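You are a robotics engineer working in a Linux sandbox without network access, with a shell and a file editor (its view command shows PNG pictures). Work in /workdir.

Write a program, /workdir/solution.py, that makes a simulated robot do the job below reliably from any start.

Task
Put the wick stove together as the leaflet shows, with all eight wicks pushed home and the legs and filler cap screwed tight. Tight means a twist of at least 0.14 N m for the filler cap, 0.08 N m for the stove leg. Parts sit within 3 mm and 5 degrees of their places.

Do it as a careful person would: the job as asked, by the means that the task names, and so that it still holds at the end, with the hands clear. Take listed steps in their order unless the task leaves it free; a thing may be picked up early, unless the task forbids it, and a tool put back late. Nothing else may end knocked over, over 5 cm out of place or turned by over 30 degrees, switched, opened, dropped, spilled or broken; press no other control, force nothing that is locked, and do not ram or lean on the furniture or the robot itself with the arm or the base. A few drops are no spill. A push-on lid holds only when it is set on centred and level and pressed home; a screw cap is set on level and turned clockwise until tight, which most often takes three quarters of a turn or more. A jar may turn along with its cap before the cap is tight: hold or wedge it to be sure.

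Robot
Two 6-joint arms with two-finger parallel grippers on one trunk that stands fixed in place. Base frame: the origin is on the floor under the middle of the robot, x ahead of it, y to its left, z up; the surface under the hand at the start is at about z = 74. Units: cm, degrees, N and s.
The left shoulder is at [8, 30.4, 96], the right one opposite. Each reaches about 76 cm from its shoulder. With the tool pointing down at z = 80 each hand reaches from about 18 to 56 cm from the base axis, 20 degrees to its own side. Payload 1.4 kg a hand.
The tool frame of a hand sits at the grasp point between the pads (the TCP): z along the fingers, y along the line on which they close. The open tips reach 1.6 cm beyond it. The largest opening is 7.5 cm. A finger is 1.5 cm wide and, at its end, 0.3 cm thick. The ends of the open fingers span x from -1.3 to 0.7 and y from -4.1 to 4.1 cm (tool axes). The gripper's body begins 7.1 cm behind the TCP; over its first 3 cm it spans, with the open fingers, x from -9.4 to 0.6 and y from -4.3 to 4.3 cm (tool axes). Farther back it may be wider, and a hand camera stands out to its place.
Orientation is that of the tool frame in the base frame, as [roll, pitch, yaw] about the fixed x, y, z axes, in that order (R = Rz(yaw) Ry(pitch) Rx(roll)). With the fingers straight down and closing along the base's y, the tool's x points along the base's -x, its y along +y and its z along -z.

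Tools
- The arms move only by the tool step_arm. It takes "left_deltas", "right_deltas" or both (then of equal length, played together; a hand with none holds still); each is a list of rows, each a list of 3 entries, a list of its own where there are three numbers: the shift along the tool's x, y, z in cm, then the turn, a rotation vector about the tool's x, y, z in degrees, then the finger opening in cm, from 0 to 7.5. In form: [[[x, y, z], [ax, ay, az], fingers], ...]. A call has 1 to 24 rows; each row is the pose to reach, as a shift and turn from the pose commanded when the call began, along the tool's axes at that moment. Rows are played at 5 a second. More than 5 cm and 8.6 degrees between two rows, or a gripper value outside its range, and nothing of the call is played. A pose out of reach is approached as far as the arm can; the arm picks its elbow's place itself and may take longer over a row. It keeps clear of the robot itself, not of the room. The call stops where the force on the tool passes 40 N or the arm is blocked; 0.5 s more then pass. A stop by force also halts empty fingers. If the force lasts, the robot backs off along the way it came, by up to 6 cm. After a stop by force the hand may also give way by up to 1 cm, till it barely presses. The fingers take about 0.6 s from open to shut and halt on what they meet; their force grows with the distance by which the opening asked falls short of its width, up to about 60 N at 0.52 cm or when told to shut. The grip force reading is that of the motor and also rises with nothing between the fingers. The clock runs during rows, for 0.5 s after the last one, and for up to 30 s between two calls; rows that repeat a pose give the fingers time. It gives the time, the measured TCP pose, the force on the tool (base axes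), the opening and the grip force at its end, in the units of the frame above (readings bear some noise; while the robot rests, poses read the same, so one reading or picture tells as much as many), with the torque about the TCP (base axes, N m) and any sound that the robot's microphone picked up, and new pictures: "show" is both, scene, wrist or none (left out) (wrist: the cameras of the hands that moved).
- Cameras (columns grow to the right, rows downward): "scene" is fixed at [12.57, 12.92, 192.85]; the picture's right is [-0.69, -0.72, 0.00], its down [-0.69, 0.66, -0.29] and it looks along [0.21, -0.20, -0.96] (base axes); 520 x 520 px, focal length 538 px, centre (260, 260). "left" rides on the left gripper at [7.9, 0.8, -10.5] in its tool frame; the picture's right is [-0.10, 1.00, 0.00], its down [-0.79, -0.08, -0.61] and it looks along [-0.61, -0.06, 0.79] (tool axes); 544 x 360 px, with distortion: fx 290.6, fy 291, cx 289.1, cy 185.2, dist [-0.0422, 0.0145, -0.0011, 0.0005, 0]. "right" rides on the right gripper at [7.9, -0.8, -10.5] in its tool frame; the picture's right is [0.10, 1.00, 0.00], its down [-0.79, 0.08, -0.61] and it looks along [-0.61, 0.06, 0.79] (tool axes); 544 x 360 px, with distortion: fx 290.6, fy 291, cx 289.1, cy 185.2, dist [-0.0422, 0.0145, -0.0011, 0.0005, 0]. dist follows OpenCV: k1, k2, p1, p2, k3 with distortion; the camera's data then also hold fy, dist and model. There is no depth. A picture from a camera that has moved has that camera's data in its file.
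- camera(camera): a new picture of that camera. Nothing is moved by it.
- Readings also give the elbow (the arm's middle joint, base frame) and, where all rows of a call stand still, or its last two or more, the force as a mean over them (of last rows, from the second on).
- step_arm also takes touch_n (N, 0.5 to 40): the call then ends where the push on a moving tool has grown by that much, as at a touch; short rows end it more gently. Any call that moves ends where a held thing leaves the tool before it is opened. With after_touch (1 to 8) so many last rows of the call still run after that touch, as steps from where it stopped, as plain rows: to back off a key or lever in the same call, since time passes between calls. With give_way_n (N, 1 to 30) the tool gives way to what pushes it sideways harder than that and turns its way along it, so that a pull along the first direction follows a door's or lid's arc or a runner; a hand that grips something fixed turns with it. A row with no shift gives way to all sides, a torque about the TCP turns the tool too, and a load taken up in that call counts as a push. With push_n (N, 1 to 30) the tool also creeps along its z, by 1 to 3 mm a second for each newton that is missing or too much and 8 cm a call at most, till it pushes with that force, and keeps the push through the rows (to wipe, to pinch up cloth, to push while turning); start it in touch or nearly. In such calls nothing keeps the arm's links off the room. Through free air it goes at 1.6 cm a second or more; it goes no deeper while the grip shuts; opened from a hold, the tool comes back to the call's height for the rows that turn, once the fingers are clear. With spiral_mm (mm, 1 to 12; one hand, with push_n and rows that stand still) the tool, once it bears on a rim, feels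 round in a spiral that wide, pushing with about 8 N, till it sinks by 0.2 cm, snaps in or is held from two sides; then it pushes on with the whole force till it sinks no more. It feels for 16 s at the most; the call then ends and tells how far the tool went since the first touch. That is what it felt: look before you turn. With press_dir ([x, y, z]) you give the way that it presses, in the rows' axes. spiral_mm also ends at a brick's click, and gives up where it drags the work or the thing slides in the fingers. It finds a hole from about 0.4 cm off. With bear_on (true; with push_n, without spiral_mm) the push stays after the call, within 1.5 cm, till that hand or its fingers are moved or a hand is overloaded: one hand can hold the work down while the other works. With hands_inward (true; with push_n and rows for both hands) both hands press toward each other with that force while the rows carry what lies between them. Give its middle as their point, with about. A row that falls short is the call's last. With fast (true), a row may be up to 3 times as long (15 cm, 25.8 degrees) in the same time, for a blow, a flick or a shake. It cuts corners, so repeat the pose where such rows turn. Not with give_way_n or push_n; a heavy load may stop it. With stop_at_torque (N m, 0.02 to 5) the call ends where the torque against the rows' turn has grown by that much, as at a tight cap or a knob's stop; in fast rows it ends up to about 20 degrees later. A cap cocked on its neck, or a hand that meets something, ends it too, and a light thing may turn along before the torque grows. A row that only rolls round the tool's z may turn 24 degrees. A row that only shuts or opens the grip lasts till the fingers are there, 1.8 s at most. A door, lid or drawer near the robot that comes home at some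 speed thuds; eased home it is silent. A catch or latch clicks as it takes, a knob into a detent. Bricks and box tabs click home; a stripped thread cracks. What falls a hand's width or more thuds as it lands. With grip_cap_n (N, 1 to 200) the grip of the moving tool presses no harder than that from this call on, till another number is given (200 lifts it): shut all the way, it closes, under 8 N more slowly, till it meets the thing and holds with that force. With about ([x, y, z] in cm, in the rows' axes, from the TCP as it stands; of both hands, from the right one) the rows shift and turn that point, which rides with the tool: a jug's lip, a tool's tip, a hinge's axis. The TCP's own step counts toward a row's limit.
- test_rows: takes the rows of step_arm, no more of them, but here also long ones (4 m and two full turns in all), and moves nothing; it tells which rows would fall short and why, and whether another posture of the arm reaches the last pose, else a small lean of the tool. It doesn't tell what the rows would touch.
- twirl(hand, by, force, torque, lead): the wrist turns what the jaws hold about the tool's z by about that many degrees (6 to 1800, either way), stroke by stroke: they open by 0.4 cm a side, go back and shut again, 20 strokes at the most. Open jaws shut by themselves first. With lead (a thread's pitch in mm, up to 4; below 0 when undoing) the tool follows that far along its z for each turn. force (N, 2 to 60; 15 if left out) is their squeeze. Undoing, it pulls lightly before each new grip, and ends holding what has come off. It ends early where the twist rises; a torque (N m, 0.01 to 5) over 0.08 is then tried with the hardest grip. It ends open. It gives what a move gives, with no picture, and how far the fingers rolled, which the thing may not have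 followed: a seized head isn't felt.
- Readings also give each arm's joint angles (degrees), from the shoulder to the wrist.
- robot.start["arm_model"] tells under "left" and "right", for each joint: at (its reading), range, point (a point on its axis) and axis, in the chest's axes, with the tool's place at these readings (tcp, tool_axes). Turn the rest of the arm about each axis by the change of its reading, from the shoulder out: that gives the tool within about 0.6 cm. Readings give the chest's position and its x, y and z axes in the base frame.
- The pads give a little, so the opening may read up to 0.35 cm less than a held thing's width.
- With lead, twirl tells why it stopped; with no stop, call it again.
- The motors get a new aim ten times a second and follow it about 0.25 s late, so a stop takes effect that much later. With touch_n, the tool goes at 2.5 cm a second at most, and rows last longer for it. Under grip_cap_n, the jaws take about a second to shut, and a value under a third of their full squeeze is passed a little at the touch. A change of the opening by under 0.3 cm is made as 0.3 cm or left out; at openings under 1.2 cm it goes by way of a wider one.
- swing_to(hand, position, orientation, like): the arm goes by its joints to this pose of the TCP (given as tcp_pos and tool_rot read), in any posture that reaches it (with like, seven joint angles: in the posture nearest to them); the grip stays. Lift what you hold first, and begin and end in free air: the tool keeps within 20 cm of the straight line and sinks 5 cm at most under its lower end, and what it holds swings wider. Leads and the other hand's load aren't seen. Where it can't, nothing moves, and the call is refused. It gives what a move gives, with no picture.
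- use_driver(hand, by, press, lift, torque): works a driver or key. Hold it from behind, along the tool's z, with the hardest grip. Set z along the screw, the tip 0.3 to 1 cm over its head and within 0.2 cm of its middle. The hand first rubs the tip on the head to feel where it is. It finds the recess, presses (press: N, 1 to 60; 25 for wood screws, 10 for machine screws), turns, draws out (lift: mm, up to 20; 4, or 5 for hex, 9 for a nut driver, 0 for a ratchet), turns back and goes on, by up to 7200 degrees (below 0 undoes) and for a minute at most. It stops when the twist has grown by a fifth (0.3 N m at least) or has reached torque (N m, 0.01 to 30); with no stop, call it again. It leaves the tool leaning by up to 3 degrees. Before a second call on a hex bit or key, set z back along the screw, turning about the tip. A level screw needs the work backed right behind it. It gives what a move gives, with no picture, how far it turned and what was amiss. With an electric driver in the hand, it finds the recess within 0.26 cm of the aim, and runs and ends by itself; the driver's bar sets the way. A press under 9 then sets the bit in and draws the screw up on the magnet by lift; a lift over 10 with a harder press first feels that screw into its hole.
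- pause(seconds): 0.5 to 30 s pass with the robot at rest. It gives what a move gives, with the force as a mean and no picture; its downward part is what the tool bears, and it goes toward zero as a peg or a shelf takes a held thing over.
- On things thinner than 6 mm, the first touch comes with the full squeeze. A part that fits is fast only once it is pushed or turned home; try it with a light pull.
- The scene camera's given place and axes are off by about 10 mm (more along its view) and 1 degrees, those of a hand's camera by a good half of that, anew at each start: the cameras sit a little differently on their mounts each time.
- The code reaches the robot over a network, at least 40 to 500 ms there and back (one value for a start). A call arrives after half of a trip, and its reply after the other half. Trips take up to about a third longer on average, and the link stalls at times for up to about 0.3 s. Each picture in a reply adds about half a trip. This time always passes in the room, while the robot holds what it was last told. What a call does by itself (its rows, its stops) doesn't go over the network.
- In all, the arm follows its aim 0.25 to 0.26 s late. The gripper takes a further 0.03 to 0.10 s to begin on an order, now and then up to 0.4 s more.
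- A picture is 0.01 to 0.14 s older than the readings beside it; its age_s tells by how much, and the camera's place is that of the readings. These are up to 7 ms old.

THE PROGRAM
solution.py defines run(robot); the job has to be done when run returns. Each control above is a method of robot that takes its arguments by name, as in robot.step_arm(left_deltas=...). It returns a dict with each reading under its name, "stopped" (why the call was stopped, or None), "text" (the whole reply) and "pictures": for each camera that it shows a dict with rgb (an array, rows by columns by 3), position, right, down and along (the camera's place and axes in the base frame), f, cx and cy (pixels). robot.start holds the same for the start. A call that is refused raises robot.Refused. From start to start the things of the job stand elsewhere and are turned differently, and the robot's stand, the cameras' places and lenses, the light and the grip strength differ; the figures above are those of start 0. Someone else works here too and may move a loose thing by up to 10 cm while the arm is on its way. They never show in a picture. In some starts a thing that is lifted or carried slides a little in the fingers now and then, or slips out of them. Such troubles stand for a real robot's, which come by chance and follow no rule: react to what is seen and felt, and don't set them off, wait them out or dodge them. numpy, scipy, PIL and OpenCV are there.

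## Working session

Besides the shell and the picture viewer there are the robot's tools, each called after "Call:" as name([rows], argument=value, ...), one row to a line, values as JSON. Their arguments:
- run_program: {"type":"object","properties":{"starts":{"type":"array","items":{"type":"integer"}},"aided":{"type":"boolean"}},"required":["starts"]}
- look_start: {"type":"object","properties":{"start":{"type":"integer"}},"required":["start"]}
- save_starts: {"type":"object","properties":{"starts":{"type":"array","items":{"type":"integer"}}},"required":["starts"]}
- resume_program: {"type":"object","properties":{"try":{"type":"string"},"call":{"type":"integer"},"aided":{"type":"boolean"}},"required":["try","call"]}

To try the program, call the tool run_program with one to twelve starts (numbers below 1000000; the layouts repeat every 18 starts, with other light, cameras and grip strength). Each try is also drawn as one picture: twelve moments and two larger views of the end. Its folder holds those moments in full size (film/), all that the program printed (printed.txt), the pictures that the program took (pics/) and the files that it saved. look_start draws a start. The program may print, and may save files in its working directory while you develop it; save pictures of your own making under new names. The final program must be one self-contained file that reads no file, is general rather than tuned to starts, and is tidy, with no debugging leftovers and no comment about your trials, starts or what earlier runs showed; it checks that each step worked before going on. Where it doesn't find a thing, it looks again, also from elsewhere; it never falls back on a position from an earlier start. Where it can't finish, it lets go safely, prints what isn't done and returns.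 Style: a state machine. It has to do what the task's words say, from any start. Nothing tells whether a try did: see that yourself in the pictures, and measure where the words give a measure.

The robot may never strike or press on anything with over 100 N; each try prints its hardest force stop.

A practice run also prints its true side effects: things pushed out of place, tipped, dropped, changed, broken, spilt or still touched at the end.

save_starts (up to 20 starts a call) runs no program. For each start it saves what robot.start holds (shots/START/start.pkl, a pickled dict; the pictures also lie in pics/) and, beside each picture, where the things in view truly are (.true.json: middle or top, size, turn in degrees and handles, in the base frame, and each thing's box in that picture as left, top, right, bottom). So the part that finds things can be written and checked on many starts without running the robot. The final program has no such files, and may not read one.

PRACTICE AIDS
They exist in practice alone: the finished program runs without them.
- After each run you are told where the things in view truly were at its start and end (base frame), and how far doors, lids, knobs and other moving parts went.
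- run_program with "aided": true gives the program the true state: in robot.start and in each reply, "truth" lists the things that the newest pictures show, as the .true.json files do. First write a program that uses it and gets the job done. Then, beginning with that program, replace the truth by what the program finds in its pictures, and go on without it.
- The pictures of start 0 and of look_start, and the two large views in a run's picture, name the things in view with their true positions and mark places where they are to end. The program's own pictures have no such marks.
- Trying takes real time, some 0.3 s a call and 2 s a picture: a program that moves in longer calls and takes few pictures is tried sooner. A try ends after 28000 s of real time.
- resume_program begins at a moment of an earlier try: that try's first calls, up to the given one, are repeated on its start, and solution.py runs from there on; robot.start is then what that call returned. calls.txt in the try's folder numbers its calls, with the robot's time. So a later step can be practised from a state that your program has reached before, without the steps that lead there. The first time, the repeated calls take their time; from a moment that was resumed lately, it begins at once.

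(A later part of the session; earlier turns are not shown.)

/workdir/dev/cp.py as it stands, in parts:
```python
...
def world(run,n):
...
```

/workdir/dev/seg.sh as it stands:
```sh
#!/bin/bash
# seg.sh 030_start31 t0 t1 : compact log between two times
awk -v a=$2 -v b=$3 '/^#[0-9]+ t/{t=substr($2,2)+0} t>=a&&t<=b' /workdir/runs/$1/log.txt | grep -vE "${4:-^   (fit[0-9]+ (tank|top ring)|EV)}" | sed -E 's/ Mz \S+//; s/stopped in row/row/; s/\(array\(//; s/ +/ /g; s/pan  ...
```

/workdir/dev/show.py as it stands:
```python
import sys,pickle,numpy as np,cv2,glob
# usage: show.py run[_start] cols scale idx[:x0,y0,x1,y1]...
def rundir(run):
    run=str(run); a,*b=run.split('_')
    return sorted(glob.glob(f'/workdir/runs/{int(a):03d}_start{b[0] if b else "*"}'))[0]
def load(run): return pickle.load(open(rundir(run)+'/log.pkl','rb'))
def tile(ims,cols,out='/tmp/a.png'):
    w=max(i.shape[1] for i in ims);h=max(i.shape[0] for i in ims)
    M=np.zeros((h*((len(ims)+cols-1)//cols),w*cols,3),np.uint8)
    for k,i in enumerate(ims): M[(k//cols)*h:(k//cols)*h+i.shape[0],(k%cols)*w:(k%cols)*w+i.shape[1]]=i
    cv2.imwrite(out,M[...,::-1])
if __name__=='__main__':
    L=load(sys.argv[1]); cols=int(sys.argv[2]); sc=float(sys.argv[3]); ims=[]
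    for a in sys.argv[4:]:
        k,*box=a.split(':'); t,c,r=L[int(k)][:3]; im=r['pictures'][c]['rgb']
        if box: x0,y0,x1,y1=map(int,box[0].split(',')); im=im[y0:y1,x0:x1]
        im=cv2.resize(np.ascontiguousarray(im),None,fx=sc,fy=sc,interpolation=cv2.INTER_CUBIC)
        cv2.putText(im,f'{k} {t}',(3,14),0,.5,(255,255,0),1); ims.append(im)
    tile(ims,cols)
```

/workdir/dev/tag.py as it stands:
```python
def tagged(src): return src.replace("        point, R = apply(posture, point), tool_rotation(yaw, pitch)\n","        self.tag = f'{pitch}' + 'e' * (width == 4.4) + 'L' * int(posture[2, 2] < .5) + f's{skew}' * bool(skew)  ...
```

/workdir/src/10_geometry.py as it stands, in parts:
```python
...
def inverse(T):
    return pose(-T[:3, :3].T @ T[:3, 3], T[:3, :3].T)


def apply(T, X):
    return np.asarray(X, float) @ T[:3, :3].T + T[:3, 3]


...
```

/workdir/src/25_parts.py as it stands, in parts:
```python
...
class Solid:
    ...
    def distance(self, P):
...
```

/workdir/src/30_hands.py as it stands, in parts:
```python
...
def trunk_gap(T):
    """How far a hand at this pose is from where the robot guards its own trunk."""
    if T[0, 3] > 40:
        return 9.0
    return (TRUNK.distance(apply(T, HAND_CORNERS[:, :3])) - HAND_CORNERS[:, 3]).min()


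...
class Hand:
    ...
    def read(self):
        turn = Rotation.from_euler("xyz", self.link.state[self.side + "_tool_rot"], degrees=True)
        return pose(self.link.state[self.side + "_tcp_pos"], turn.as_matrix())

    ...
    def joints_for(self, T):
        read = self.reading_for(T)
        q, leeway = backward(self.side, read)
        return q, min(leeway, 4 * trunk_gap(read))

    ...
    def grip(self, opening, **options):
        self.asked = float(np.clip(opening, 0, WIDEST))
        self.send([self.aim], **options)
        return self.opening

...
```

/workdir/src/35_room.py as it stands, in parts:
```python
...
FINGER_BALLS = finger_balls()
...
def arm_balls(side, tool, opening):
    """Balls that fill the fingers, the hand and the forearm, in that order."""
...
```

```bash
cd /workdir && cat dev/t_plan.py dev/lib.py dev/cp.py; python3 - <<'E'
import json,glob
for s in range(18):
    out=[];seen=set()
    for f in glob.glob(f'/workdir/shots/{s}/**/*.true.json',recursive=True):
        d=json.load(open(f)); d=d if isinstance(d,list) else d.get('things',d)
        for t in d:
            if t['name'] in('pan rest','filler cap','stove tank'):
                k=(t['name'],round(t['centre'][0]),round(t['centre'][1]))
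                if k not in seen: seen.add(k); out.append(f"{t['name'].split()[1]}({t['centre'][0]:.0f},{t['centre'][1]:.0f},{t['centre'][2]:.1f} y{t.get('yaw',0):.0f} t{t.get('tilt',0)})")
    print(s,*sorted(out))
E
```

```text
exec(open('/workdir/dev/surv.py').read())
NAMES={'narrow pierced sleeve':NARROW,'flame spreader':SPREADER,'wide pierced sleeve':WIDE,'burner casing':CASING,'pan rest':REST}
K={k.name:k for k in globals().values() if isinstance(k,Kind)}
def layout(s):
    S=surv(s); w=Assembly(FL(S['start'])); w.things=[Thing(K[n],T) for n,T in pickle.load(open(f'/workdir/dev/lay{s}.pkl','rb'))]
    w.tank=w.things[0]; w.tank.fitted=True; w.boards=w.things[1:3]; w.rack=[t for t in w.things if t.kind is RACK][0]; w.leaflet=[t for t in w.things if t.kind is LEAFLET][0]
    tt=[t for t in S['all'] if t['name']=='stove tank'][0]; M=w.tank.T@inverse(pose((*tt['centre'][:2],74),rot_z(tt['yaw']+90)))
    for t in S['all']:
        if t['name'] in NAMES:
            k=NAMES[t['name']]; c=apply(M,t['centre']); L=[x for x in w.things if x.kind is k]
            if min([norm(x.middle-c) for x in L],default=99)>2:
                if len(L)==COUNTS[k]: w.things.remove(L[-1])
                R=rot_z(t['yaw'])@(rot_x(90) if t['tilt']>60 else np.eye(3)); w.things.append(Thing(k,pose(c,R)@pose(-k.height/2*UP)))
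    for t in w.loose(REST):
        if abs(wrap(tilt(t.T),90))<4:
            k=2 if tilt(t.T)<45 else 1; t.T=about(t.middle,turn_onto(t.T[:3,k]*np.sign(t.T[2,k]),UP))@t.T; t.T=raised(t.T,w.level(t.middle)-apply(t.T,REST.hull)[:,2].min())
    if w.missing(CAP): w.things.append(Thing(CAP,pose((22,47,74))))
    return w
if __name__=='__main__':
  for s in map(int,sys.argv[1:]):
    w=layout(s); out=[]; t0=time.time(); w.things=[t for t in w.things if t.place[0]>18]; w.draw_tank_near=lambda:0
    while w.arrange()!=w.choose: w.job.thing.T=w.job.goal; out.append(f'clear {w.job.thing.kind.name} {w.job.goal[:3,3]}')
    w.tank.T[0,3]-=w.way_in()*(w.way_in()>=3)
    while w.open_seats():
        w.choose(); seat=w.seat
        if not w.loose(seat.kind): seat.thing=1; continue
        txt=seat.kind.name.split()[-1][:3]+':'
        for hop in range(4):
            things=sorted(w.loose(seat.kind),key=lambda t:norm(t.place-w.tank.place))[:3]; thing=things[0]
            try: p=w.plan(things,w.tank.T@seat.T,seat)
            except Trouble: txt+=f'NONE{thing.place[:2].round().astype(int)}t{tilt(thing.T):.0f}'; break
            thing=p.thing; thing.T=p.goal; sw=''
            if p.direct and seat.torque: lo,hi=w.swing(p.hand,thing,p.goal@p.grip.T,p.goal[:3,3],p.grip.opening,5); sw=f'/{hi-lo}'
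            txt+=f"{p.hand.side[0]}{p.grip.tag}{sw}"+(f'({p.price:.0f})' if p.price>12 else '')
            if p.direct: break
            txt+=f">{'F' if p.goal[2,3]>85 else 'T'}{'l' if tilt(p.goal)>45 else ''}>"
        if seat.kind in (CAP,REST) or p.price>12 or 'NONE' in txt or '>' in txt: out.append(txt)
        thing.T=w.tank.T@seat.T; thing.fitted=True; seat.thing=thing
    print(s,w.tank.place[:2].round(),' '.join(out).replace('wic:',''),'%.0fs'%(time.time()-t0),flush=True)
import glob,pickle,sys,os,time,json
exec(open('/workdir/dev/tag.py').read())
for f in sorted(glob.glob('/workdir/src/*.py')): exec(compile(tagged(open(f).read()),f,'exec'))
sys.path.insert(0,'/workdir/dev')
from show import load, tile
np.set_printoptions(precision=2,suppress=True,linewidth=200)
def start_of(s): return pickle.load(open(f'/workdir/shots/{s}/start.pkl','rb'))
def read_pose(r,h): return pose(r[h+'_tcp_pos'],Rotation.from_euler('xyz',r[h+'_tool_rot'],degrees=True).as_matrix())
def draw(shot,bodies,others=(),sc=2,box=None,allp=False,label='',gamma=1.0):
    im=cv2.resize((255*(np.clip(shot.rgb,0,255)/255)**gamma).astype(np.uint8),None,fx=sc,fy=sc,interpolation=cv2.INTER_CUBIC)
    P=np.zeros((0,2))
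    if bodies:
        if allp:
            X=np.vstack([apply(b.T,b.shape.outline(apply(inverse(b.T),shot.eye))[0]) for b in bodies])
            X=X[cast_all([*bodies,*others,*shot.own_parts()],shot.eye,unit(X-shot.eye))[0]>norm(X-shot.eye)-.06]
        else: X=Edges(shot,bodies,others).X
        P=shot.project(X)
        for u in np.clip(P,-99,9999): cv2.circle(im,tuple(((u+.5)*sc).astype(int)),1,(255,0,255),-1)
    if box is not None:
        if len(box)==2:
            c=(P.min(0)+P.max(0))/2 if len(P) else shot.size/2
            x0=int(np.clip(c[0]-box[0]/2,0,shot.size[0]-box[0])); y0=int(np.clip(c[1]-box[1]/2,0,shot.size[1]-box[1])); box=(x0,y0,x0+box[0],y0+box[1])
        im=np.ascontiguousarray(im[int(box[1]*sc):int(box[3]*sc),int(box[0]*sc):int(box[2]*sc)])
    cv2.putText(im,str(label),(3,14),0,.5,(255,255,0),1)
    return im
from scipy.spatial import cKDTree
def tune(make,g,free,views,spread,reaches=(4,3,2,2),prior=1.0,verbose=True):
    """views: list of groups; group=(list of (shot,arg,others)), T=shared pose. make(g,arg)->list of (shape,Tlocal)"""
    for reach in reaches:
        n=len(free); H=np.diag(np.r_[np.full(n,1/prior**2),np.tile(1/np.array(spread,float)**2,len(views))]); b=np.zeros(len(H)); allerr=[]
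        cache={}
        def mk(i,arg):
            if (i,arg) not in cache: cache[i,arg]=make(g if i<0 else {**g,free[i]:g[free[i]]+.01},arg)
            return cache[i,arg]
        for vi,v in enumerate(views):
            sl=slice(n+6*vi,n+6*vi+6); v.setdefault('x',np.zeros(6)); v.setdefault('T0',v['T'].copy()); b[sl]-=v['x']/np.array(spread,float)**2
            for shot,arg,others in v['shots']:
                B=[Body(s,v['T']@T) for s,T in mk(-1,arg)]; e=Edges(shot,B,others)
                if v.get('keep'): k=v['keep'](shot.project(e.X)); e.X,e.normals,e.contrast=e.X[k],e.normals[k],e.contrast[k]
                if len(e)<5: continue
                px=shot.project(e.X); found,st=e.search(px,reach); err=((found-px)*e.normals).sum(1)
                w=np.clip((st-2)/10,0,1)/(1+(err/max(.8,reach/4))**2)/max(1,len(e)/60)/.5; allerr.append(np.abs(err[st>5]))
                J=np.zeros((len(e),len(H))); F=v['T']; P=apply(inverse(F),e.X)
                pull=np.stack([((shot.project(e.X+.01*a)-px)*e.normals).sum(1)/.01 for a in F[:3,:3].T],1); J[:,sl]=np.c_[pull,np.radians(np.cross(P,pull))]
                for i in range(n):
                    O=[(F@T,*s.outline(apply(inverse(F@T),shot.eye))) for s,T in mk(i,arg)]
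                    X=np.vstack([apply(T,p) for T,p,_ in O]); D=np.vstack([d@T[:3,:3].T for T,_,d in O]); dd,j=cKDTree(X).query(e.X)
                    J[:,i]=np.where(dd<.025,((shot.project(X[j])-px)*e.normals).sum(1)/.01,0)
                H+=J.T@(J*w[:,None]); b+=J.T@(w*err)
        x=np.linalg.solve(H,b)
        for i,k in enumerate(free): g[k]=float(g[k]+x[i])
        for vi,v in enumerate(views): d=x[n+6*vi:n+6*vi+6]; v['x']+=d; v['T']=v['T']@pose(d[:3],from_rotvec(d[3:]))
        if verbose: print(reach,'med %.2f'%np.median(np.concatenate(allerr)),{k:round(g[k],2) for k in free})
    return g
class FakeLink:
    def __init__(s,r): s.state=r
def truth_of(r,name): return [t for t in r['truth'] if t['name']==name]
def calibrated(L,T0,start,tags=('tank','cal')):
    """hands calibrated from the tank views of a log; returns shot(i)"""
    link=FakeLink(start); H={h:Hand(link,h) for h in ('left','right')}; sight=[]
    def shot(i):
        t,c,r=L[i][:3]; link.state=r; h=H[c]; tool=h.tool
        return Shot(r['pictures'][c],tool@h.mount,gripper_bodies(tool,h.opening))
    for h in H.values():
        idx=[i for i,(t,c,r) in enumerate(L) if c==h.side and t in tags]
        op=[i for i,(t,c,r) in enumerate(L) if c==h.side and r[c+'_opening']>7.4]
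        if op: h.find_mount([shot(i) for i in op[:4]])
        for i in idx:
            s=shot(i); b=Body(TANK.shape,T0.copy()); F=match([s],[b],[1,1,1,3,3,3],.75,6,pose(b.place+8*UP),jump=40,reaches=(8,5,3.5,2.5,2,2))
            if F.agreement>.7: sight.append((h,h.read,inverse(s.T)@b.T))
    T=calibrate(list(H.values()),sight,T0); print('tank moved',(inverse(T0)@T)[:3,3],to_rotvec(inverse(T0)@T),len(sight))
    return shot,T@inverse(T0),H
# world(run, n): the Assembly at a checkpoint, with a fake link whose readings follow the aims
exec(open('/workdir/dev/refit.py').read())
class FL:
    def __init__(s): s.state={}
def put(hand,T,opening=None):
    st=hand.link.state; st[hand.side+'_tcp_pos']=T[:3,3].tolist(); st[hand.side+'_tool_rot']=Rotation.from_matrix(T[:3,:3]).as_euler('xyz',degrees=True).tolist(); hand.aim=T
    st[hand.side+'_opening']=(hand.held_width if hand.load else hand.asked) if opening is None else opening; st[hand.side+'_force']=[0,0,0]
def world(run,n):
    link=FL(); SH=shapes()
    class U(pickle.Unpickler):
        def persistent_load(self,p):
            if p[0]=='kind': return [k for k in globals().values() if isinstance(k,Kind) and k.name==p[1]][0]
            if p[0]=='shape': return SH[p[1]]
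            return link if p[0]=='link' else globals()[p[1]]
    if n<0: n=sorted(int(f[:-4]) for f in os.listdir(rundir(run)+'/cp'))[-n-1]
    w=U(open(f'{rundir(run)}/cp/{n}.pkl','rb')).load()
    for h in w.hands: put(h,h.aim)
    return w
0 rest(21,-20,75.5 y-42 t0) rest(21,-39,75.5 y-71 t0) tank(42,2,79.0 y-92 t0)
1 rest(62,-1,75.5 y69 t0) rest(62,-21,76.5 y19 t0) tank(48,9,79.0 y-85 t0)
2 rest(26,-12,75.5 y-65 t0) rest(63,-21,74.4 y-80 t90) tank(40,9,79.0 y-99 t0)
3 rest(35,-43,75.5 y148 t0) rest(36,-7,74.4 y-129 t90) tank(49,4,79.0 y-89 t0)
4 rest(21,-20,75.5 y14 t0) rest(36,-34,75.5 y-12 t0) tank(42,13,79.0 y-86 t0)
5 rest(26,-8,75.5 y-30 t0) rest(60,-10,76.5 y-29 t0) tank(41,19,79.0 y-87 t0)
6 rest(32,-32,75.5 y-114 t0) rest(49,-38,75.5 y67 t0) tank(46,9,79.0 y-82 t0)
7 rest(37,-39,75.5 y-173 t0) rest(46,-38,75.5 y-81 t0) tank(49,9,79.0 y-83 t0)
8 rest(28,-20,76.5 y-87 t0) rest(33,-31,75.5 y-7 t0) tank(42,21,79.0 y-91 t0)
9 rest(30,-38,75.5 y96 t0) rest(46,-49,75.5 y-89 t0) tank(48,-3,79.0 y-88 t0)
10 rest(20,-31,75.5 y71 t0) rest(24,-1,75.5 y5 t0) tank(40,8,79.0 y-95 t0)
11 rest(52,-39,75.5 y-73 t0) rest(61,-25,76.5 y69 t0) tank(54,8,79.0 y-90 t0)
12 rest(47,-46,75.5 y-165 t0) rest(73,-40,76.5 y110 t0) tank(59,2,79.0 y-87 t0)
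13 rest(26,-12,74.4 y-63 t90) rest(27,-21,75.5 y89 t0) tank(45,13,79.0 y-89 t0)
14 rest(42,-23,76.5 y-53 t0) rest(50,-33,75.5 y-13 t0) tank(45,15,79.0 y-88 t0)
15 rest(31,-27,75.5 y-141 t0) rest(31,-8,75.5 y59 t0) tank(45,18,79.0 y-91 t0)
16 rest(31,-39,75.5 y-126 t0) rest(40,-38,75.5 y-61 t0) tank(38,11,79.0 y-90 t0)
17 rest(31,7,75.5 y-143 t0) rest(63,-33,74.4 y-163 t90) tank(50,14,79.0 y-81 t0)
```

```bash
cd /workdir && cat dev/refit.py | head -30; cat > /tmp/a.py <<'E'
exec(open('/workdir/dev/cp.py').read())
w=world('30_31',866); j=w.job; h=j.hand; tool=j.thing.T@j.grip.T
print(tool, h.tool, h.read, j.thing.T, j.thing.middle, sep='\n')
B=arm_balls('right',tool,j.grip.opening)
for t in w.things:
    d=t.kind.solid.distance(apply(inverse(t.T),B[:,:3]))-B[:,3]
    if d.min()<3: print(t.kind.name,t.place,d.min(),d.argmin(),len(FINGER_BALLS),B[d.argmin()])
print(trunk_gap(tool),h.joints_for(tool))
E
python3 /tmp/a.py; tail -5 runs/030_start31/printed.txt | cut -c1-1500
```

```text
# helpers: logged(runs, kind, when) -> list of (run, idx); refit(run, idx, **changes)
exec(open('/workdir/dev/fits.py').read().split("if __name__")[0])
import re
_F={}
def F_of(run):
    if run not in _F: _F[run]=fits(run)
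    return _F[run]
def logged(nums,kind):
    """(run, idx, state, n-th fit of the kind in that state)"""
    out=[]
    for num in nums:
        for d in sorted(glob.glob(f'/workdir/runs/{num:03d}_start*')):
            run=f"{num}_{d.split('start')[-1]}"; state='';n=0
            for l in open(d+'/log.txt'):
                if l.startswith('-- '): state=l.split()[1]; n=0
                m=re.match(r'\s+fit(\d+) '+kind+r' \[',l)
                if m: out.append((run,int(m[1]),state,n)); n+=1
    return out
def refit(run,idx,spread=None,**k):
    F=F_of(run)[idx]; shots,b0,b1,oth=unpack(run,F); T0=b0[0].T
    out=match(shots,b0,F['spread'] if spread is None else spread,*F['a'],**{**F['k'],'others':oth,**k})
    return out,shots,b0,oth,T0
def brief(out,T0,z=0):
    c=apply(T0,(0,0,z)); R=T0[:3,:3].T
    return f"a{out.agreement:.2f} n{out.points:<3d} d{','.join('%5.2f'%x for x in R@(apply(out.motion,c)-c))} r{','.join('%4.1f'%x for x in R@to_rotvec(out.motion))}"
def save(ims,cols):
    if os.path.exists('/tmp/a.png'): os.remove('/tmp/a.png')
    tile(ims,cols)
[[  0.44  -0.88  -0.16  25.03]
 [ -0.83  -0.47   0.3  -11.31]
 [ -0.34   0.    -0.94  75.84]
 [  0.     0.     0.     1.  ]]
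[[  0.42  -0.89  -0.19  24.58]
 [ -0.84  -0.46   0.29 -11.42]
 [ -0.34   0.03  -0.94  76.69]
 [  0.     0.     0.     1.  ]]
[[  0.47  -0.87  -0.12  26.16]
 [ -0.83  -0.49   0.26 -11.21]
 [ -0.28  -0.02  -0.96  76.46]
 [  0.     0.     0.     1.  ]]
[[  0.47   0.    -0.88  26.13]
 [ -0.88  -0.    -0.47 -10.19]
 [ -0.     1.     0.    74.38]
 [  0.     0.     0.     1.  ]]
[ 24.79 -10.9   74.38]
board of the wicks [ 43.57 -15.02  74.  ] -0.13763716413837074 33 29 [ 26.97 -10.27  74.77   0.19]
rack [ 29.3  -15.03  74.65] -0.033327607293003325 49 29 [ 27.64 -10.71  77.82   0.57]
pan rest [ 26.13 -10.19  74.38] 0.48500000000000204 4 29 [ 23.08 -12.35  74.78   0.19]
-0.06194856171609753 (array([ 41.89,  20.95, 137.17,  15.37,  74.45, -77.43]), np.float64(3.480417266784028))
pick_up: the right arm was held up
pick_up: the pan rest is not where it was
pick_up: the pan rest cannot be gripped that way
fetch: no hand can bring the pan rest to its place
Not fitted: pan rest
```

View /workdir/runs/031_start33/pics/000_scene.png

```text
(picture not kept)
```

```bash
cd /workdir && grep -c "PLAN.*92.75\]$" runs/02[3-9]*/log.txt | grep -v ":0"; W=150 dev/seg.sh 030_start28 1725 1860 "^   EV" | tail -100
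```

```text
runs/023_start1/log.txt:1
runs/023_start3/log.txt:2
runs/023_start7/log.txt:1
runs/024_start13/log.txt:2
runs/027_start8/log.txt:1
 fit752 rest [1021, 1022] a=0.79 n=48 d=0.02,0.09,0.57 r=-0.3,0.3,0.2
 fit753 rest [1021, 1022] a=0.64 n=50 d=-0.04,0.17,0.08 r=-0.1,-0.0,1.4
 fit754 rest [1021, 1022] a=0.85 n=52 d=0.01,0.06,0.31 r=-0.2,-0.0,0.4
 fit755 rest [1021, 1022] a=0.70 n=69 d=0.20,-0.47,-0.57 r=-0.1,-0.3,3.1
 INSPECT [1.15 0.34 0.49]
!! TROUBLE the rest does not sit right
-- recover rest [0.04, 0.03, 0.23]), 20)
#1023 t1787 l 1x 0.1cm 0d > 43.56,1.35,99.22 F 3,-2,1 o 2.43 
#1024 t1788 l 1x 0.0cm 0d > 43.58,1.37,99.24 F -0,0,-2 o 2.43 
#1025 t1789 l 3x 4.0cm 0d > 43.42,1.24,103.26 F -1,2,-2 o 2.43 
 fit756 top ring [1026] a=0.82 n=233 d=-0.05,0.05,0.09 r=-0.1,0.1,0.5
-- fetch rest 
 PLAN rest [43.5 0.79 93.09] 0s left 30 0.85 3.5 
-- pick_up rest 
#1027 t1792 l 4x 4.6cm 22d > 43.39,2.25,98.84 F -4,3,-2 o 2.43 
 fit757 rest [1028] a=0.66 n=29 d=-0.72,0.63,0.10 r=0.0,-0.4,0.2
 fit758 rest1 [1028] a=0.66 n=38 d=-0.73,0.55,0.03 r=0.2,0.1,-1.5
#1029 t1793 l 2x 0.9cm 2d > 42.74,2.72,98.67 F 1,-1,-1 o 2.43 
 fit759 rest [1030] a=0.72 n=32 d=0.02,0.25,0.16 r=0.0,-0.2,2.5
 fit760 rest1 [1030] a=0.61 n=49 d=0.05,0.14,0.04 r=0.1,-0.2,3.0
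#1031 t1795 l 4x 2.7cm 3d > 42.81,3.02,96.08 F 3,-3,2 o 2.43 
#1032 t1796 l 1x 0.0cm 0d > 42.80,3.02,96.07 F 1,-1,0 o 0.81 
#1033 t1798 l 4x 3.5cm 0d > 42.76,2.96,99.54 F -2,2,-2 o 0.81 
-- carry rest 
#1034 t1799 l 2x 2.6cm 1d > 43.77,1.23,98.16 F -5,3,-2 o 0.81 
#1035 t1801 r 4x 10.9cm 18d > 34.78,-9.96,108.57 F -2,-1,-1 o 7.5 
-- insert rest 
 PECK
 fit761 top ring [1036] a=0.88 n=91 d=-0.42,0.12,-0.09 r=0.2,0.3,-0.2
 fit762 top ring [1037] a=0.85 n=193 d=-0.03,0.00,-0.22 r=-0.2,-0.1,-0.5
 fit763 rest [1036, 1037] a=0.61 n=46 d=0.31,-0.80,-0.22 r=-2.2,1.9,-2.2
 fit764 rest [1036, 1037] a=0.68 n=34 d=-0.13,0.22,0.70 r=-2.4,3.1,-2.1
 fit765 rest [1036, 1037] a=0.65 n=57 d=0.39,-0.94,0.12 r=-3.6,-0.2,-0.7
 fit766 rest [1036, 1037] a=0.64 n=36 d=0.04,-0.26,0.49 r=-2.1,3.0,-2.1
 fit767 rest [1036, 1037] a=0.68 n=71 d=0.22,-0.48,0.26 r=-4.2,-0.5,-0.7
 fit768 rest [1036, 1037] a=0.61 n=46 d=0.31,-0.80,-0.22 r=-2.2,1.9,-2.2
 OFF [0.68 2.28 3.97]
#1038 t1805 l 4x 2.4cm 4d > 43.63,0.50,96.17 F 0,1,4 o 0.81 
#1039 t1806 l 6x 0.0cm 0d > 43.66,0.53,96.18 F -2,2,2 o 0.81 
#1040 t1808 l 6x 0.3cm 0d > 43.70,0.54,95.95 F -4,3,2 o 0.81 
 fit769 top ring [1041] a=0.35 n=104 d=-0.50,0.44,0.00 r=0.0,0.2,-1.3
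 fit770 top ring [1042] a=0.38 n=129 d=-0.02,0.32,1.14 r=0.9,0.5,0.3
#1043 t1812 r 7x 10.9cm 37d > 26.84,-3.55,105.72 F 2,2,2 o 7.5 
 fit771 top ring [1044] a=0.28 n=208 d=-0.08,-0.03,0.74 r=2.4,0.4,-0.6
#1045 t1816 r 6x 11.1cm 36d > 33.97,-11.78,105.89 F -1,-1,-2 o 7.5 
 fit772 top ring [1046] a=0.41 n=167 d=-0.17,1.12,0.84 r=4.9,1.2,0.4
#1047 t1819 r 6x 11.1cm 36d > 26.97,-3.42,105.82 F 1,0,1 o 7.5 
!! TROUBLE the stove is not where it was
-- recover rest [ 1.23, -2.08, 0.14]), 19)
-- try_again rest 
#1048 t1820 l 2x 1.4cm 0d > 43.69,0.54,97.20 F -5,4,-2 o 0.81 
 fit773 top ring [1049] a=0.92 n=230 d=0.14,0.01,0.24 r=0.3,0.2,-0.6
-- carry rest 
#1050 t1822 l 2x 0.4cm 1d > 44.14,0.39,97.06 F -3,1,-0 o 0.81 
#1051 t1824 r 6x 11.0cm 36d > 34.16,-11.80,105.79 F 0,-0,-1 o 7.5 
-- insert rest 
 PECK
 fit774 top ring [1052] a=0.86 n=87 d=-0.45,0.08,-0.12 r=0.1,0.4,0.2
 fit775 top ring [1053] a=0.84 n=208 d=-0.22,-0.01,-0.20 r=-0.4,-0.1,-0.0
 fit776 rest [1052, 1053] a=0.44 n=32 d=0.01,-0.13,-0.01 r=-1.1,-0.5,1.1
 fit777 rest [1052, 1053] a=0.42 n=33 d=0.24,-0.68,0.04 r=-1.2,0.8,0.6
 fit778 rest [1052, 1053] a=0.42 n=33 d=-0.10,0.15,0.41 r=-1.7,-0.7,1.3
 fit779 rest [1052, 1053] a=0.54 n=35 d=-0.14,0.13,-0.09 r=-0.0,0.8,1.2
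 fit780 rest [1052, 1053] a=0.29 n=45 d=0.15,-0.31,-0.02 r=0.1,-0.9,0.3
 fit781 rest [1052, 1053] a=0.56 n=34 d=0.01,-0.06,-0.07 r=0.1,-2.1,1.4
 fit782 rest [1052, 1053] a=0.50 n=57 d=0.26,-0.30,0.33 r=-11.6,4.5,8.5
 fit783 rest [1052, 1053] a=0.73 n=63 d=0.81,-0.11,1.93 r=-2.2,-1.9,0.4
 OFF [1.25 3.13 3.04]
#1054 t1828 l 5x 3.5cm 3d > 43.98,-0.52,94.52 F 0,-1,3 o 0.81 
#1055 t1830 l 6x 1.7cm 4d > 43.91,-0.20,94.42 F 5,-6,4 o 0.81 
#1056 t1832 l 6x 1.4cm 3d > 43.37,0.21,94.14 F 5,-6,3 o 0.81 
#1057 t1834 l 6x 0.7cm 2d > 43.35,0.22,94.18 F 11,-11,4 o 0.81 
 fit784 top ring [1058] a=0.18 n=100 d=-0.84,0.49,-0.28 r=0.4,0.1,-0.5
 fit785 top ring [1059] a=0.28 n=137 d=-0.27,0.10,1.13 r=0.3,0.5,0.4
#1060 t1838 r 5x 9.1cm 27d > 27.75,-9.91,99.40 F 4,0,3 o 7.5 
 fit786 top ring [1061] a=0.27 n=147 d=-0.19,0.49,-0.87 r=1.1,1.1,-0.1
#1062 t1841 r 5x 9.1cm 27d > 33.91,-11.94,105.83 F -2,-1,-1 o 7.5 
 fit787 top ring [1063] a=0.39 n=124 d=-0.16,-0.00,2.32 r=4.5,-1.3,-0.3
#1064 t1844 r 4x 9.0cm 1d > 29.92,-19.02,109.41 F 1,-0,-1 o 7.5 
!! TROUBLE the stove is not where it was
-- recover rest [ 1.12, -3.09, -1.67]), 18)
-- try_again rest 
#1065 t1845 l 2x 1.4cm 1d > 43.32,0.15,95.23 F -0,-2,2 o 0.81 
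 fit788 top ring [1066] a=0.77 n=185 d=-0.09,0.03,-0.19 r=1.4,0.2,-0.6
-- stop_over rest 
#1067 t1850 l 14x 19.4cm 35d > 38.05,-8.28,78.80 F -1,0,7 o 0.81 
!! TROUBLE the left arm was held up
-- recover rest [-0.02, 14.58, -0.17]), 0)
-- try_again rest 
-- stop_over rest 
#1068 t1852 l 4x 5.8cm 9d > 41.79,-12.23,80.15 F 3,-5,-2 o 0.81 
#1069 t1853 l 6x 0.0cm 0d > 41.69,-12.18,79.91 F 2,-3,-0 o 0.81 
#1070 t1855 l 6x 0.6cm 0d > 41.94,-12.31,80.56 F 2,-2,-2 o 0.81 
 fit789 rest [1071] a=0.96 n=25 d=1.03,-0.61,0.72 r=0.1,-1.8,0.9
#1072 t1858 l 7x 5.2cm 5d > 42.51,-13.40,78.03 F -2,3,26 o 0.81 
!! TROUBLE the left arm was held up
-- recover rest [-0.02, 14.58, -0.17]), 0)
-- try_again rest 
-- stop_over rest 
#1073 t1859 l 2x 2.8cm 3d > 41.38,-12.19,78.60 F 5,-6,1 o 0.81 
```

```bash
cd /workdir && W=130 dev/seg.sh 030_start28 1690 1780 | head -75
```

```text
#957 t1690 r 4x 2.0cm 16d > 43.57,-12.00,79.51 F -4,-1,1 o 0.81 
#958 t1691 r 4x 1.2cm 0d > 43.48,-11.96,78.85 F 3,-0,8 o 0.81 
#959 t1692 r 1x 0.5cm 0d > 43.49,-11.97,78.94 F -7,-2,2 o 0.81 
#960 t1694 r 1x 0.0cm 0d > 43.49,-11.94,78.98 F -0,-1,0 o 2.52 
#961 t1695 r 3x 3.5cm 0d > 43.40,-11.86,82.28 F -0,-1,-2 o 2.52 
-- fetch rest 
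 PLAN rest [ 41.66 -12.46 75. ] 0s left 30 0.85 3.0 
-- pick_up rest 
#962 t1700 r 17x 49.5cm 21d > 23.55,-52.23,102.81 F 1,-1,-1 o 2.52 
#963 t1706 l 21x 32.2cm 12d > 42.02,-11.09,80.81 F -3,4,0 o 2.49 
 fit666 rest [964] a=1.00 n=49 d=0.68,0.11,-0.11 r=0.1,0.1,1.2
 fit667 rest1 [964] a=1.00 n=42 d=0.61,0.17,-0.07 r=-0.0,0.0,0.9
#965 t1707 l 2x 0.6cm 1d > 42.63,-10.96,80.74 F -4,3,0 o 2.49 
 fit668 rest [966] a=1.00 n=47 d=0.08,-0.10,-0.06 r=0.1,0.0,0.3
 fit669 rest1 [966] a=0.96 n=54 d=0.05,-0.08,-0.05 r=0.0,-0.2,0.3
#967 t1709 l 4x 2.9cm 0d > 42.81,-11.09,77.87 F 0,-0,1 o 2.49 
#968 t1711 l 6x 0.0cm 0d > 42.83,-11.08,77.83 F -2,2,-1 o 2.49 
#969 t1713 l 6x 0.2cm 0d > 42.65,-11.08,77.83 F 0,-0,1 o 2.49 
#970 t1714 l 1x 0.0cm 0d > 42.70,-11.02,77.85 F -1,1,0 o 0.84 
#971 t1715 l 4x 3.0cm 0d > 42.67,-10.87,80.64 F 2,-2,-1 o 0.84 
-- carry rest 
#972 t1721 l 24x 21.2cm 27d > 43.55,1.26,98.22 F 1,-2,-0 o 0.84 
#973 t1722 l 1x 0.0cm 0d > 43.52,1.29,98.23 F 4,-2,1 o 0.84 
#974 t1726 r 15x 44.1cm 105d > 34.70,-10.15,108.39 F 1,0,-1 o 7.5 
-- insert rest 
 PECK
 fit672 rest [975, 976] a=0.69 n=52 d=-0.08,0.04,0.08 r=0.3,-0.4,-2.5
 fit673 rest [975, 976] a=0.81 n=42 d=0.08,-0.41,-0.12 r=0.5,-0.1,-2.1
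 fit674 rest [975, 976] a=0.73 n=45 d=-0.23,0.47,0.27 r=0.2,-0.2,-2.2
 fit675 rest [975, 976] a=0.79 n=43 d=0.19,-0.72,-0.25 r=1.7,0.0,-2.5
 fit676 rest [975, 976] a=0.66 n=41 d=0.02,-0.15,0.05 r=-0.9,-0.2,1.6
 OFF [0.08 1.48 2.24]
#977 t1729 l 3x 1.4cm 3d > 43.41,1.33,96.82 F 2,-2,1 o 0.84 
 fit679 rest [978, 979] a=0.60 n=52 d=-0.12,0.25,0.14 r=2.4,0.1,-0.5
 fit680 rest [978, 979] a=0.61 n=54 d=0.05,-0.19,-0.05 r=2.4,0.2,-0.4
 fit681 rest [978, 979] a=0.67 n=51 d=-0.32,0.72,0.36 r=2.2,0.5,-1.2
 fit682 rest [978, 979] a=0.58 n=63 d=0.21,-0.65,-0.25 r=2.0,0.5,-0.9
 fit683 rest [978, 979] a=0.69 n=51 d=-0.36,0.90,0.43 r=1.5,-1.1,-1.5
 fit684 rest [978, 979] a=0.68 n=44 d=-0.14,0.23,0.13 r=1.4,1.1,-0.6
 OFF [0.35 0.21 2.69]
#980 t1732 l 2x 0.2cm 3d > 43.47,1.19,96.57 F 3,-2,1 o 0.84 
 fit687 rest [981, 982] a=0.62 n=60 d=0.06,-0.00,0.00 r=0.9,-1.5,-0.1
 fit688 rest [981, 982] a=0.59 n=63 d=0.16,-0.32,-0.12 r=1.4,-0.5,-0.4
 fit689 rest [981, 982] a=0.50 n=60 d=-0.11,0.47,0.20 r=1.4,-1.6,0.8
 fit690 rest [981, 982] a=0.60 n=63 d=0.35,-0.78,-0.31 r=1.2,-0.6,-0.4
 fit691 rest [981, 982] a=0.44 n=62 d=-0.18,0.59,0.20 r=-0.5,-2.5,-0.3
 fit692 rest [981, 982] a=0.62 n=60 d=0.06,-0.00,0.00 r=0.9,-1.5,-0.1
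 OFF [ 0.17 -0.05 1.98]
#983 t1736 l 2x 0.3cm 2d > 43.63,1.43,96.63 F -2,1,-2 o 0.84 
 fit695 rest [984, 985] a=0.61 n=78 d=0.08,-0.19,-0.07 r=-0.4,-0.7,0.3
 fit696 rest [984, 985] a=0.71 n=58 d=0.14,-0.44,-0.14 r=0.8,0.3,-0.0
 fit697 rest [984, 985] a=0.59 n=56 d=-0.08,0.25,0.11 r=-0.3,-1.1,0.6
 fit698 rest [984, 985] a=0.56 n=50 d=0.29,-0.75,-0.24 r=1.7,0.3,0.0
 fit699 rest [984, 985] a=0.60 n=50 d=-0.20,0.50,0.28 r=0.8,-0.4,0.4
 fit700 rest [984, 985] a=0.67 n=49 d=0.03,-0.20,-0.07 r=-1.7,0.6,0.1
 OFF [0.29 0.18 1.51]
#986 t1739 l 2x 0.2cm 2d > 43.59,1.25,96.40 F -0,0,-3 o 0.84 
#987 t1741 l 6x 0.0cm 0d > 43.62,1.27,96.48 F 1,-1,-1 o 0.84 
#988 t1742 l 6x 0.0cm 0d > 43.67,1.26,96.40 F -2,1,-1 o 0.84 
#989 t1745 l 9x 1.2cm 0d > 43.63,1.15,95.60 F 1,-0,7 o 0.84 
#990 t1749 l 18x 0.6cm 2d > 43.60,1.16,95.57 F -4,3,2 o 0.84 
#991 t1754 l 18x 0.0cm 0d > 43.59,1.20,95.55 F -3,2,2 o 0.84 
 fit703 rest [992, 993] a=0.32 n=37 d=-0.04,0.04,0.01 r=0.0,0.4,-0.2
 fit704 rest [992, 993] a=0.36 n=33 d=0.08,-0.16,-0.04 r=1.5,0.5,-0.1
 fit705 rest [992, 993] a=0.36 n=33 d=-0.10,0.20,-0.24 r=-0.5,0.2,-0.0
 fit706 rest [992, 993] a=0.32 n=28 d=0.27,-0.58,-0.19 r=1.3,0.1,-0.4
 fit707 rest [992, 993] a=0.36 n=42 d=-0.01,0.05,0.05 r=-1.6,-0.6,-0.1
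 fit708 rest [992, 993] a=0.36 n=33 d=0.00,0.06,0.01 r=0.0,-0.7,-0.1
 fit709 rest [992, 993] a=0.88 n=17 d=-0.17,0.48,-1.53 r=16.3,6.6,1.1
 OFF [ 0.65 -1.07 14.97]
#994 t1757 l 2x 1.7cm 2d > 43.64,1.21,96.71 F -5,4,-3 o 0.84 
 PECK
 fit712 rest [995, 996] a=0.71 n=34 d=-0.14,0.40,0.20 r=0.7,0.1,-0.5
 fit713 rest [995, 996] a=0.77 n=39 d=0.08,-0.08,-0.06 r=-0.9,-1.0,-0.8
 fit714 rest [995, 996] a=0.83 n=36 d=-0.10,0.36,0.14 r=0.9,-0.1,-0.5
```

```bash
cd /workdir && sed -n 1,400p src/20_vision.py | awk '/^class Shot/,0' | head -330
```

```text
class Shot:
    """A picture, the pose T of its camera, and the robot's own parts that show in it."""

    def __init__(self, picture, T, fingers):
        self.focal = np.array([picture["f"], picture.get("fy", picture["f"])], float)
        self.centre = np.array([picture["cx"], picture["cy"]], float)
        self.lens = np.array(picture.get("dist", np.zeros(5)), float)
        self.size = np.array(np.shape(picture["rgb"])[1::-1])
        self.T = T
        self.fingers = [(f.shape, inverse(self.T) @ f.T) for f in fingers]
        self.take_in(cv2.GaussianBlur(np.asarray(picture["rgb"], np.float32), (0, 0), 0.7))

    def take_in(self, rgb):
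        light = cv2.GaussianBlur(rgb.mean(2), (0, 0), 4)[..., None] + 40
        self.slopes = [cv2.Sobel(rgb, cv2.CV_32F, *d) * 20 / light for d in ((1, 0), (0, 1))]
        self.relief = rgb.min(2) * 100 / light[..., 0]
        self.rgb, self.tints, self.maps = rgb, balanced_tints(rgb), {}

    @property
    def eye(self):
        return self.T[:3, 3]

    def from_pose(self, T, fingers=None):
        """The same picture with its camera at another pose."""
        shot = copy.copy(self)
        shot.T = T
        if fingers is not None:
            shot.fingers = [(f.shape, inverse(T) @ f.T) for f in fingers]
        return shot

    def own_parts(self):
        return [Body(shape, self.T @ T) for shape, T in self.fingers]

    def project(self, X):
        Y = apply(inverse(self.T), X)
        depth = np.maximum(Y[..., 2], 0.1)
        x, y = Y[..., 0] / depth, Y[..., 1] / depth
        k1, k2, p1, p2, _ = self.lens
        r2 = x * x + y * y
        gain = 1 + k1 * r2 + k2 * r2 * r2
        bent = np.stack([x * gain + 2 * p1 * x * y + p2 * (r2 + 2 * x * x),
                         y * gain + 2 * p2 * x * y + p1 * (r2 + 2 * y * y)], -1)
        return bent * self.focal + self.centre

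    def rays(self, pixels):
        flat = (np.asarray(pixels, float).reshape(-1, 1, 2) - self.centre) / self.focal
        flat = cv2.undistortPoints(flat, np.eye(3), self.lens)[:, 0] if len(flat) else flat[:, 0]
        return unit(np.c_[flat, np.ones(len(flat))]) @ self.T[:3, :3].T

    def shows(self, pixels, margin=3):
        return ((pixels > margin) & (pixels < self.size - 1 - margin)).all(-1)

    def likeness(self, material):
        """How far each pixel has the material's colour, or the speckles of pierced sheet, from 0 to 1."""
        if material == SHEET:
            speckles = cv2.GaussianBlur(np.sqrt(np.abs(cv2.cornerMinEigenVal(self.relief, 3))), (0, 0), 2)
            return np.clip(speckles - 1.5, 0, 1)
        if material not in self.maps:
            low, high = np.array(COLOURS[material], np.float32).T
            inside = np.minimum(self.tints - low, high - self.tints) / np.float32((0.04, 0.04, 0.2))
            self.maps[material] = np.clip(0.5 + inside.min(2), 0, 1)
        return self.maps[material]

    def beside_fingers(self):
        """1 for the pixels that do not show the camera's own gripper."""
        if FINGER not in self.maps:
            pixels = np.stack(np.meshgrid(*(np.arange(2, n, 4) for n in self.size)), -1)
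            own = cast_all(self.own_parts(), self.eye, self.rays(pixels))[1] != NOTHING
            free = 1 - grown(own.reshape(pixels.shape[:2]).astype(np.float32), 3)
            self.maps[FINGER] = cv2.resize(free, self.size, interpolation=cv2.INTER_NEAREST)
        return self.maps[FINGER]

    def without_cloth(self):
        """The same picture with a blue checked cloth painted over, but not the larger faces that lie on it."""
        red, blue, light = np.moveaxis(self.tints, 2, 0)
        cloth = grown(cv2.medianBlur(np.uint8((blue > 0.22) & (red < 0.03)), 5), 33)
        plain = np.uint8(np.hypot(*map(norm, self.slopes)) < 5)
        _, patches, sizes, middles = cv2.connectedComponentsWithStats(plain, connectivity=4)
        rays = self.rays(middles)
        stretch = rays @ self.T[:3, 2] / np.maximum(-rays[:, 2], 0.1)
        areas = sizes[:, cv2.CC_STAT_AREA] * ((self.eye[2] - TABLE) / self.focal[0]) ** 2 * stretch ** 3
        kept = grown(plain * (areas > 2.8)[patches], 5) | (blue < -0.2) | (blue < 0.2) & (light < -0.6)
        table = self.rgb.reshape(-1, 3)[np.abs(self.tints).sum(2).argmin()]
        shot = copy.copy(self)
        shot.take_in(np.where((cloth > kept)[..., None], table, self.rgb))
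        return shot

    def edge_strength(self, pixels, normals, contrast):
        """How well the picture at pixels [edge, trial] shows each edge's change of colour."""
        sx, sy = (sample(s, pixels) for s in self.slopes)
        across = sx * normals[:, None, :1] + sy * normals[:, None, 1:]
        known = np.abs(contrast).sum(1)[:, None] > 0
        return np.where(known, (across * contrast[:, None]).sum(-1), 0.6 * norm(across))


def balanced_tints(rgb):
    """The colours of a picture, freed of the camera's cast and gain."""
    logs = np.log(rgb + 8)
    tints = np.stack([logs[..., 0] - logs[..., 1], logs[..., 2] - logs[..., 1], logs.mean(2)], 2)
    some = tints[::8, ::8].reshape(-1, 3)
    casts = TABLE_TINT + np.array(list(itertools.product(np.arange(-0.06, 0.061, 0.015), repeat=2)))
    near = np.stack([np.exp(-(cdist(casts + tint, some[:, :2]) / 0.025) ** 2) for tint in COMMON_TINTS])
    best = np.sqrt(near.mean(2)).sum(0).argmax()
    weights = near[:2, best].sum(0) + 1e-6
    return tints - np.float32([*casts[best], np.average(some[:, 2], weights=weights)])


def stated_camera(picture):
    U, _, Vt = np.linalg.svd(np.stack([picture["right"], picture["down"], picture["along"]], 1))
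    return pose(picture["position"], U @ Vt)


def sample(image, pixels):
    """Image values at pixels [n, m, 2]; 0 outside the image."""
    pixels = np.clip(pixels, -9, 9999).astype(np.float32)
    return cv2.remap(image, pixels[..., 0], pixels[..., 1], cv2.INTER_LINEAR)


def grown(image, size):
    return cv2.dilate(image, np.ones((size, size), np.uint8))


def cast_all(bodies, eye, rays):
    depths, materials = (np.array(v) for v in zip(*[b.cast(eye, rays) for b in bodies]))
    first = depths.argmin(0), np.arange(len(rays))
    return depths[first], materials[first]


class Edges:
    """The points at which some bodies should show an edge in a shot."""

    def __init__(self, shot, bodies, others=()):
        self.shot = shot
        scene = [*bodies, *others, *shot.own_parts()]
        outlines = [(b.T, *b.shape.outline(apply(inverse(b.T), shot.eye))) for b in bodies]
        X = np.vstack([apply(T, points) for T, points, _ in outlines])
        along = np.vstack([directions @ T[:3, :3].T for T, _, directions in outlines])
        keep = shot.shows(shot.project(X))
        keep[keep] = cast_all(scene, shot.eye, unit(X[keep] - shot.eye))[0] > norm(X[keep] - shot.eye) - 0.06
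        X, along = X[keep], along[keep]
        pixels = shot.project(X)
        normals = unit((shot.project(X + 0.01 * along) - pixels)[:, ::-1] * (1, -1))
        probes = pixels + np.array([-1.6, -0.1, 0.1, 1.6])[:, None, None] * normals
        m = cast_all(scene, shot.eye, shot.rays(probes))[1].reshape(4, -1)
        keep = (m[0] == m[1]) & (m[2] == m[3]) & (m[1] != m[2])
        if shot.fingers:
            keep &= m.min(0) != FINGER
        self.X, self.normals, self.sides = X[keep], normals[keep], m[1:3].T[keep]
        self.contrast = EDGE_CONTRAST[m[2], m[1]][keep]

    def __len__(self):
        return len(self.X)

    def thinned(self, count):
        keep = np.unique(np.linspace(0, len(self) - 1, min(count, len(self))).astype(int))
        self.X, self.normals, self.sides, self.contrast = (
            values[keep] for values in (self.X, self.normals, self.sides, self.contrast))
        return self

    def scores(self, pixels):
        """Mean clipped edge strength for trial places pixels [edge, trial]."""
        return np.clip(self.shot.edge_strength(pixels, self.normals, self.contrast), -10, 25).mean(0)

    def colour_scores(self, pixels, material, likeness):
        """How far the material's colour lies on its side of the outline, and only there."""
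        side = np.diff((self.sides == material).astype(int))[:, 0]
        step = (5.0 if material == SHEET else 1.8) * (side[:, None] * self.normals)[side != 0, None]
        if len(step) == 0:
            return np.zeros(pixels.shape[1])
        inner, outer = (sample(likeness, pixels[side != 0] + d) for d in (step, -1.5 * step))
        return (inner - outer).mean(0)

    def best_shift(self, reach):
        """The shift of the whole outline in the picture that matches best."""
        steps = np.arange(-reach, reach + 1, 2.0 if reach > 12 else 1.0)
        shifts = np.stack(np.meshgrid(steps, steps), -1).reshape(-1, 2)
        few = copy.copy(self).thinned(120)
        scores = few.scores(self.shot.project(few.X)[:, None] + shifts)
        return shifts[np.argmax(scores * (1 - 0.1 * (norm(shifts) / reach) ** 2))]

    def search(self, pixels, reach):
        """The strongest edge near each of the pixels along its normal: place and strength."""
        steps = np.arange(-reach - 0.5, reach + 0.51, 0.5)
        trials = pixels[:, None] + steps[:, None] * self.normals[:, None]
        strength = self.shot.edge_strength(trials, self.normals, self.contrast)
        i = np.clip((strength * np.exp(-0.5 * (steps / reach) ** 2)).argmax(1), 1, len(steps) - 2)
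        a, b, c = (strength[np.arange(len(i)), i + k] for k in (-1, 0, 1))
        offset = steps[i] + 0.5 * np.clip(0.5 * (a - c) / np.minimum(a - 2 * b + c, -1e-6), -1, 1)
        return pixels + offset[:, None] * self.normals, b


class Fit:
    """The outcome of a fit: the motion that it made, and how well the edges then agree."""

    def __init__(self, motion, agreement, points):
        self.motion, self.agreement, self.points = motion, agreement, points

    def good(self, agreement=0.5, points=15):
        return self.agreement >= agreement and self.points >= points


def fit(shots, bodies, spread, others=(), frame=None, jump=0, reaches=(5, 3.5, 2.5, 2, 2)):
    """Moves the bodies together till their edges lie on those in the shots.

    spread: how far they may be off, as three shifts along and three turns about frame's axes.
    jump: how far off they may be in all or each of the pictures, in pixels, if more than the first reach.
    """
    frame = pose(bodies[0].place) if frame is None else frame
    start = [b.T for b in bodies]
    spread, x = np.asarray(spread, float), np.zeros(6)
    jumps = dict(zip(shots, np.broadcast_to(jump, len(shots))))
    motion, agreement, count = np.eye(4), 0.0, 0
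    for turn, reach in enumerate(reaches):
        if turn in (0, 1, 3):
            sets = [e for e in (Edges(s, bodies, others) for s in shots) if len(e) >= 4]
            local = [apply(inverse(motion @ frame), e.X) for e in sets]
        if not sets:
            return Fit(motion, 0.0, 0)
        targets, clear = [], []
        for e, P in zip(sets, local):
            shift = e.best_shift(jumps[e.shot]) if jumps[e.shot] and turn == 0 else 0.0
            found, strength = e.search(e.shot.project(apply(motion @ frame, P)) + shift, reach)
            targets.append(found)
            clear.append(np.clip((strength - 2) / 10, 0, 1))
        clear = np.concatenate(clear)
        weights = clear * np.concatenate([np.full(len(e), min(1.0, 60 / len(e))) for e in sets])
        for inner in range(4):
            F = motion @ frame
            rows, errors = [], []
            for e, P, found in zip(sets, local, targets):
                X = apply(F, P)
                pixels = e.shot.project(X)
                pull = np.stack([((e.shot.project(X + 0.01 * axis) - pixels) * e.normals).sum(1) / 0.01
                                 for axis in F[:3, :3].T], 1)
                rows.append(np.c_[pull, np.radians(np.cross(P, pull))])
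                errors.append(((found - pixels) * e.normals).sum(1))
            J, errors = np.vstack(rows), np.concatenate(errors)
            tolerance = max(0.8, reach / 4) + (np.max(jump) if turn == inner == 0 else 0)
            w = weights / (1 + (errors / tolerance) ** 2) / 0.7 ** 2
            x += np.linalg.solve(J.T @ (J * w[:, None]) + np.diag(spread ** -2),
                                 J.T @ (w * errors) - x / spread ** 2)
            motion = frame @ pose(x[:3], from_rotvec(x[3:])) @ inverse(frame)
        for b, T in zip(bodies, start):
            b.T = motion @ T
        count, share = len(errors), np.concatenate([np.full(len(e), min(1.0, 40 / len(e))) for e in sets])
        agreement = float(np.average((np.abs(errors) < 1.2) & (clear > 0.25 * clear.max()), weights=share))
    return Fit(motion, agreement, count)


def match(shots, bodies, spread, enough=0.7, tries=5, frame=None, jump=0, **options):
    """Fits from several starting poses within the spread and keeps the best outcome."""
```

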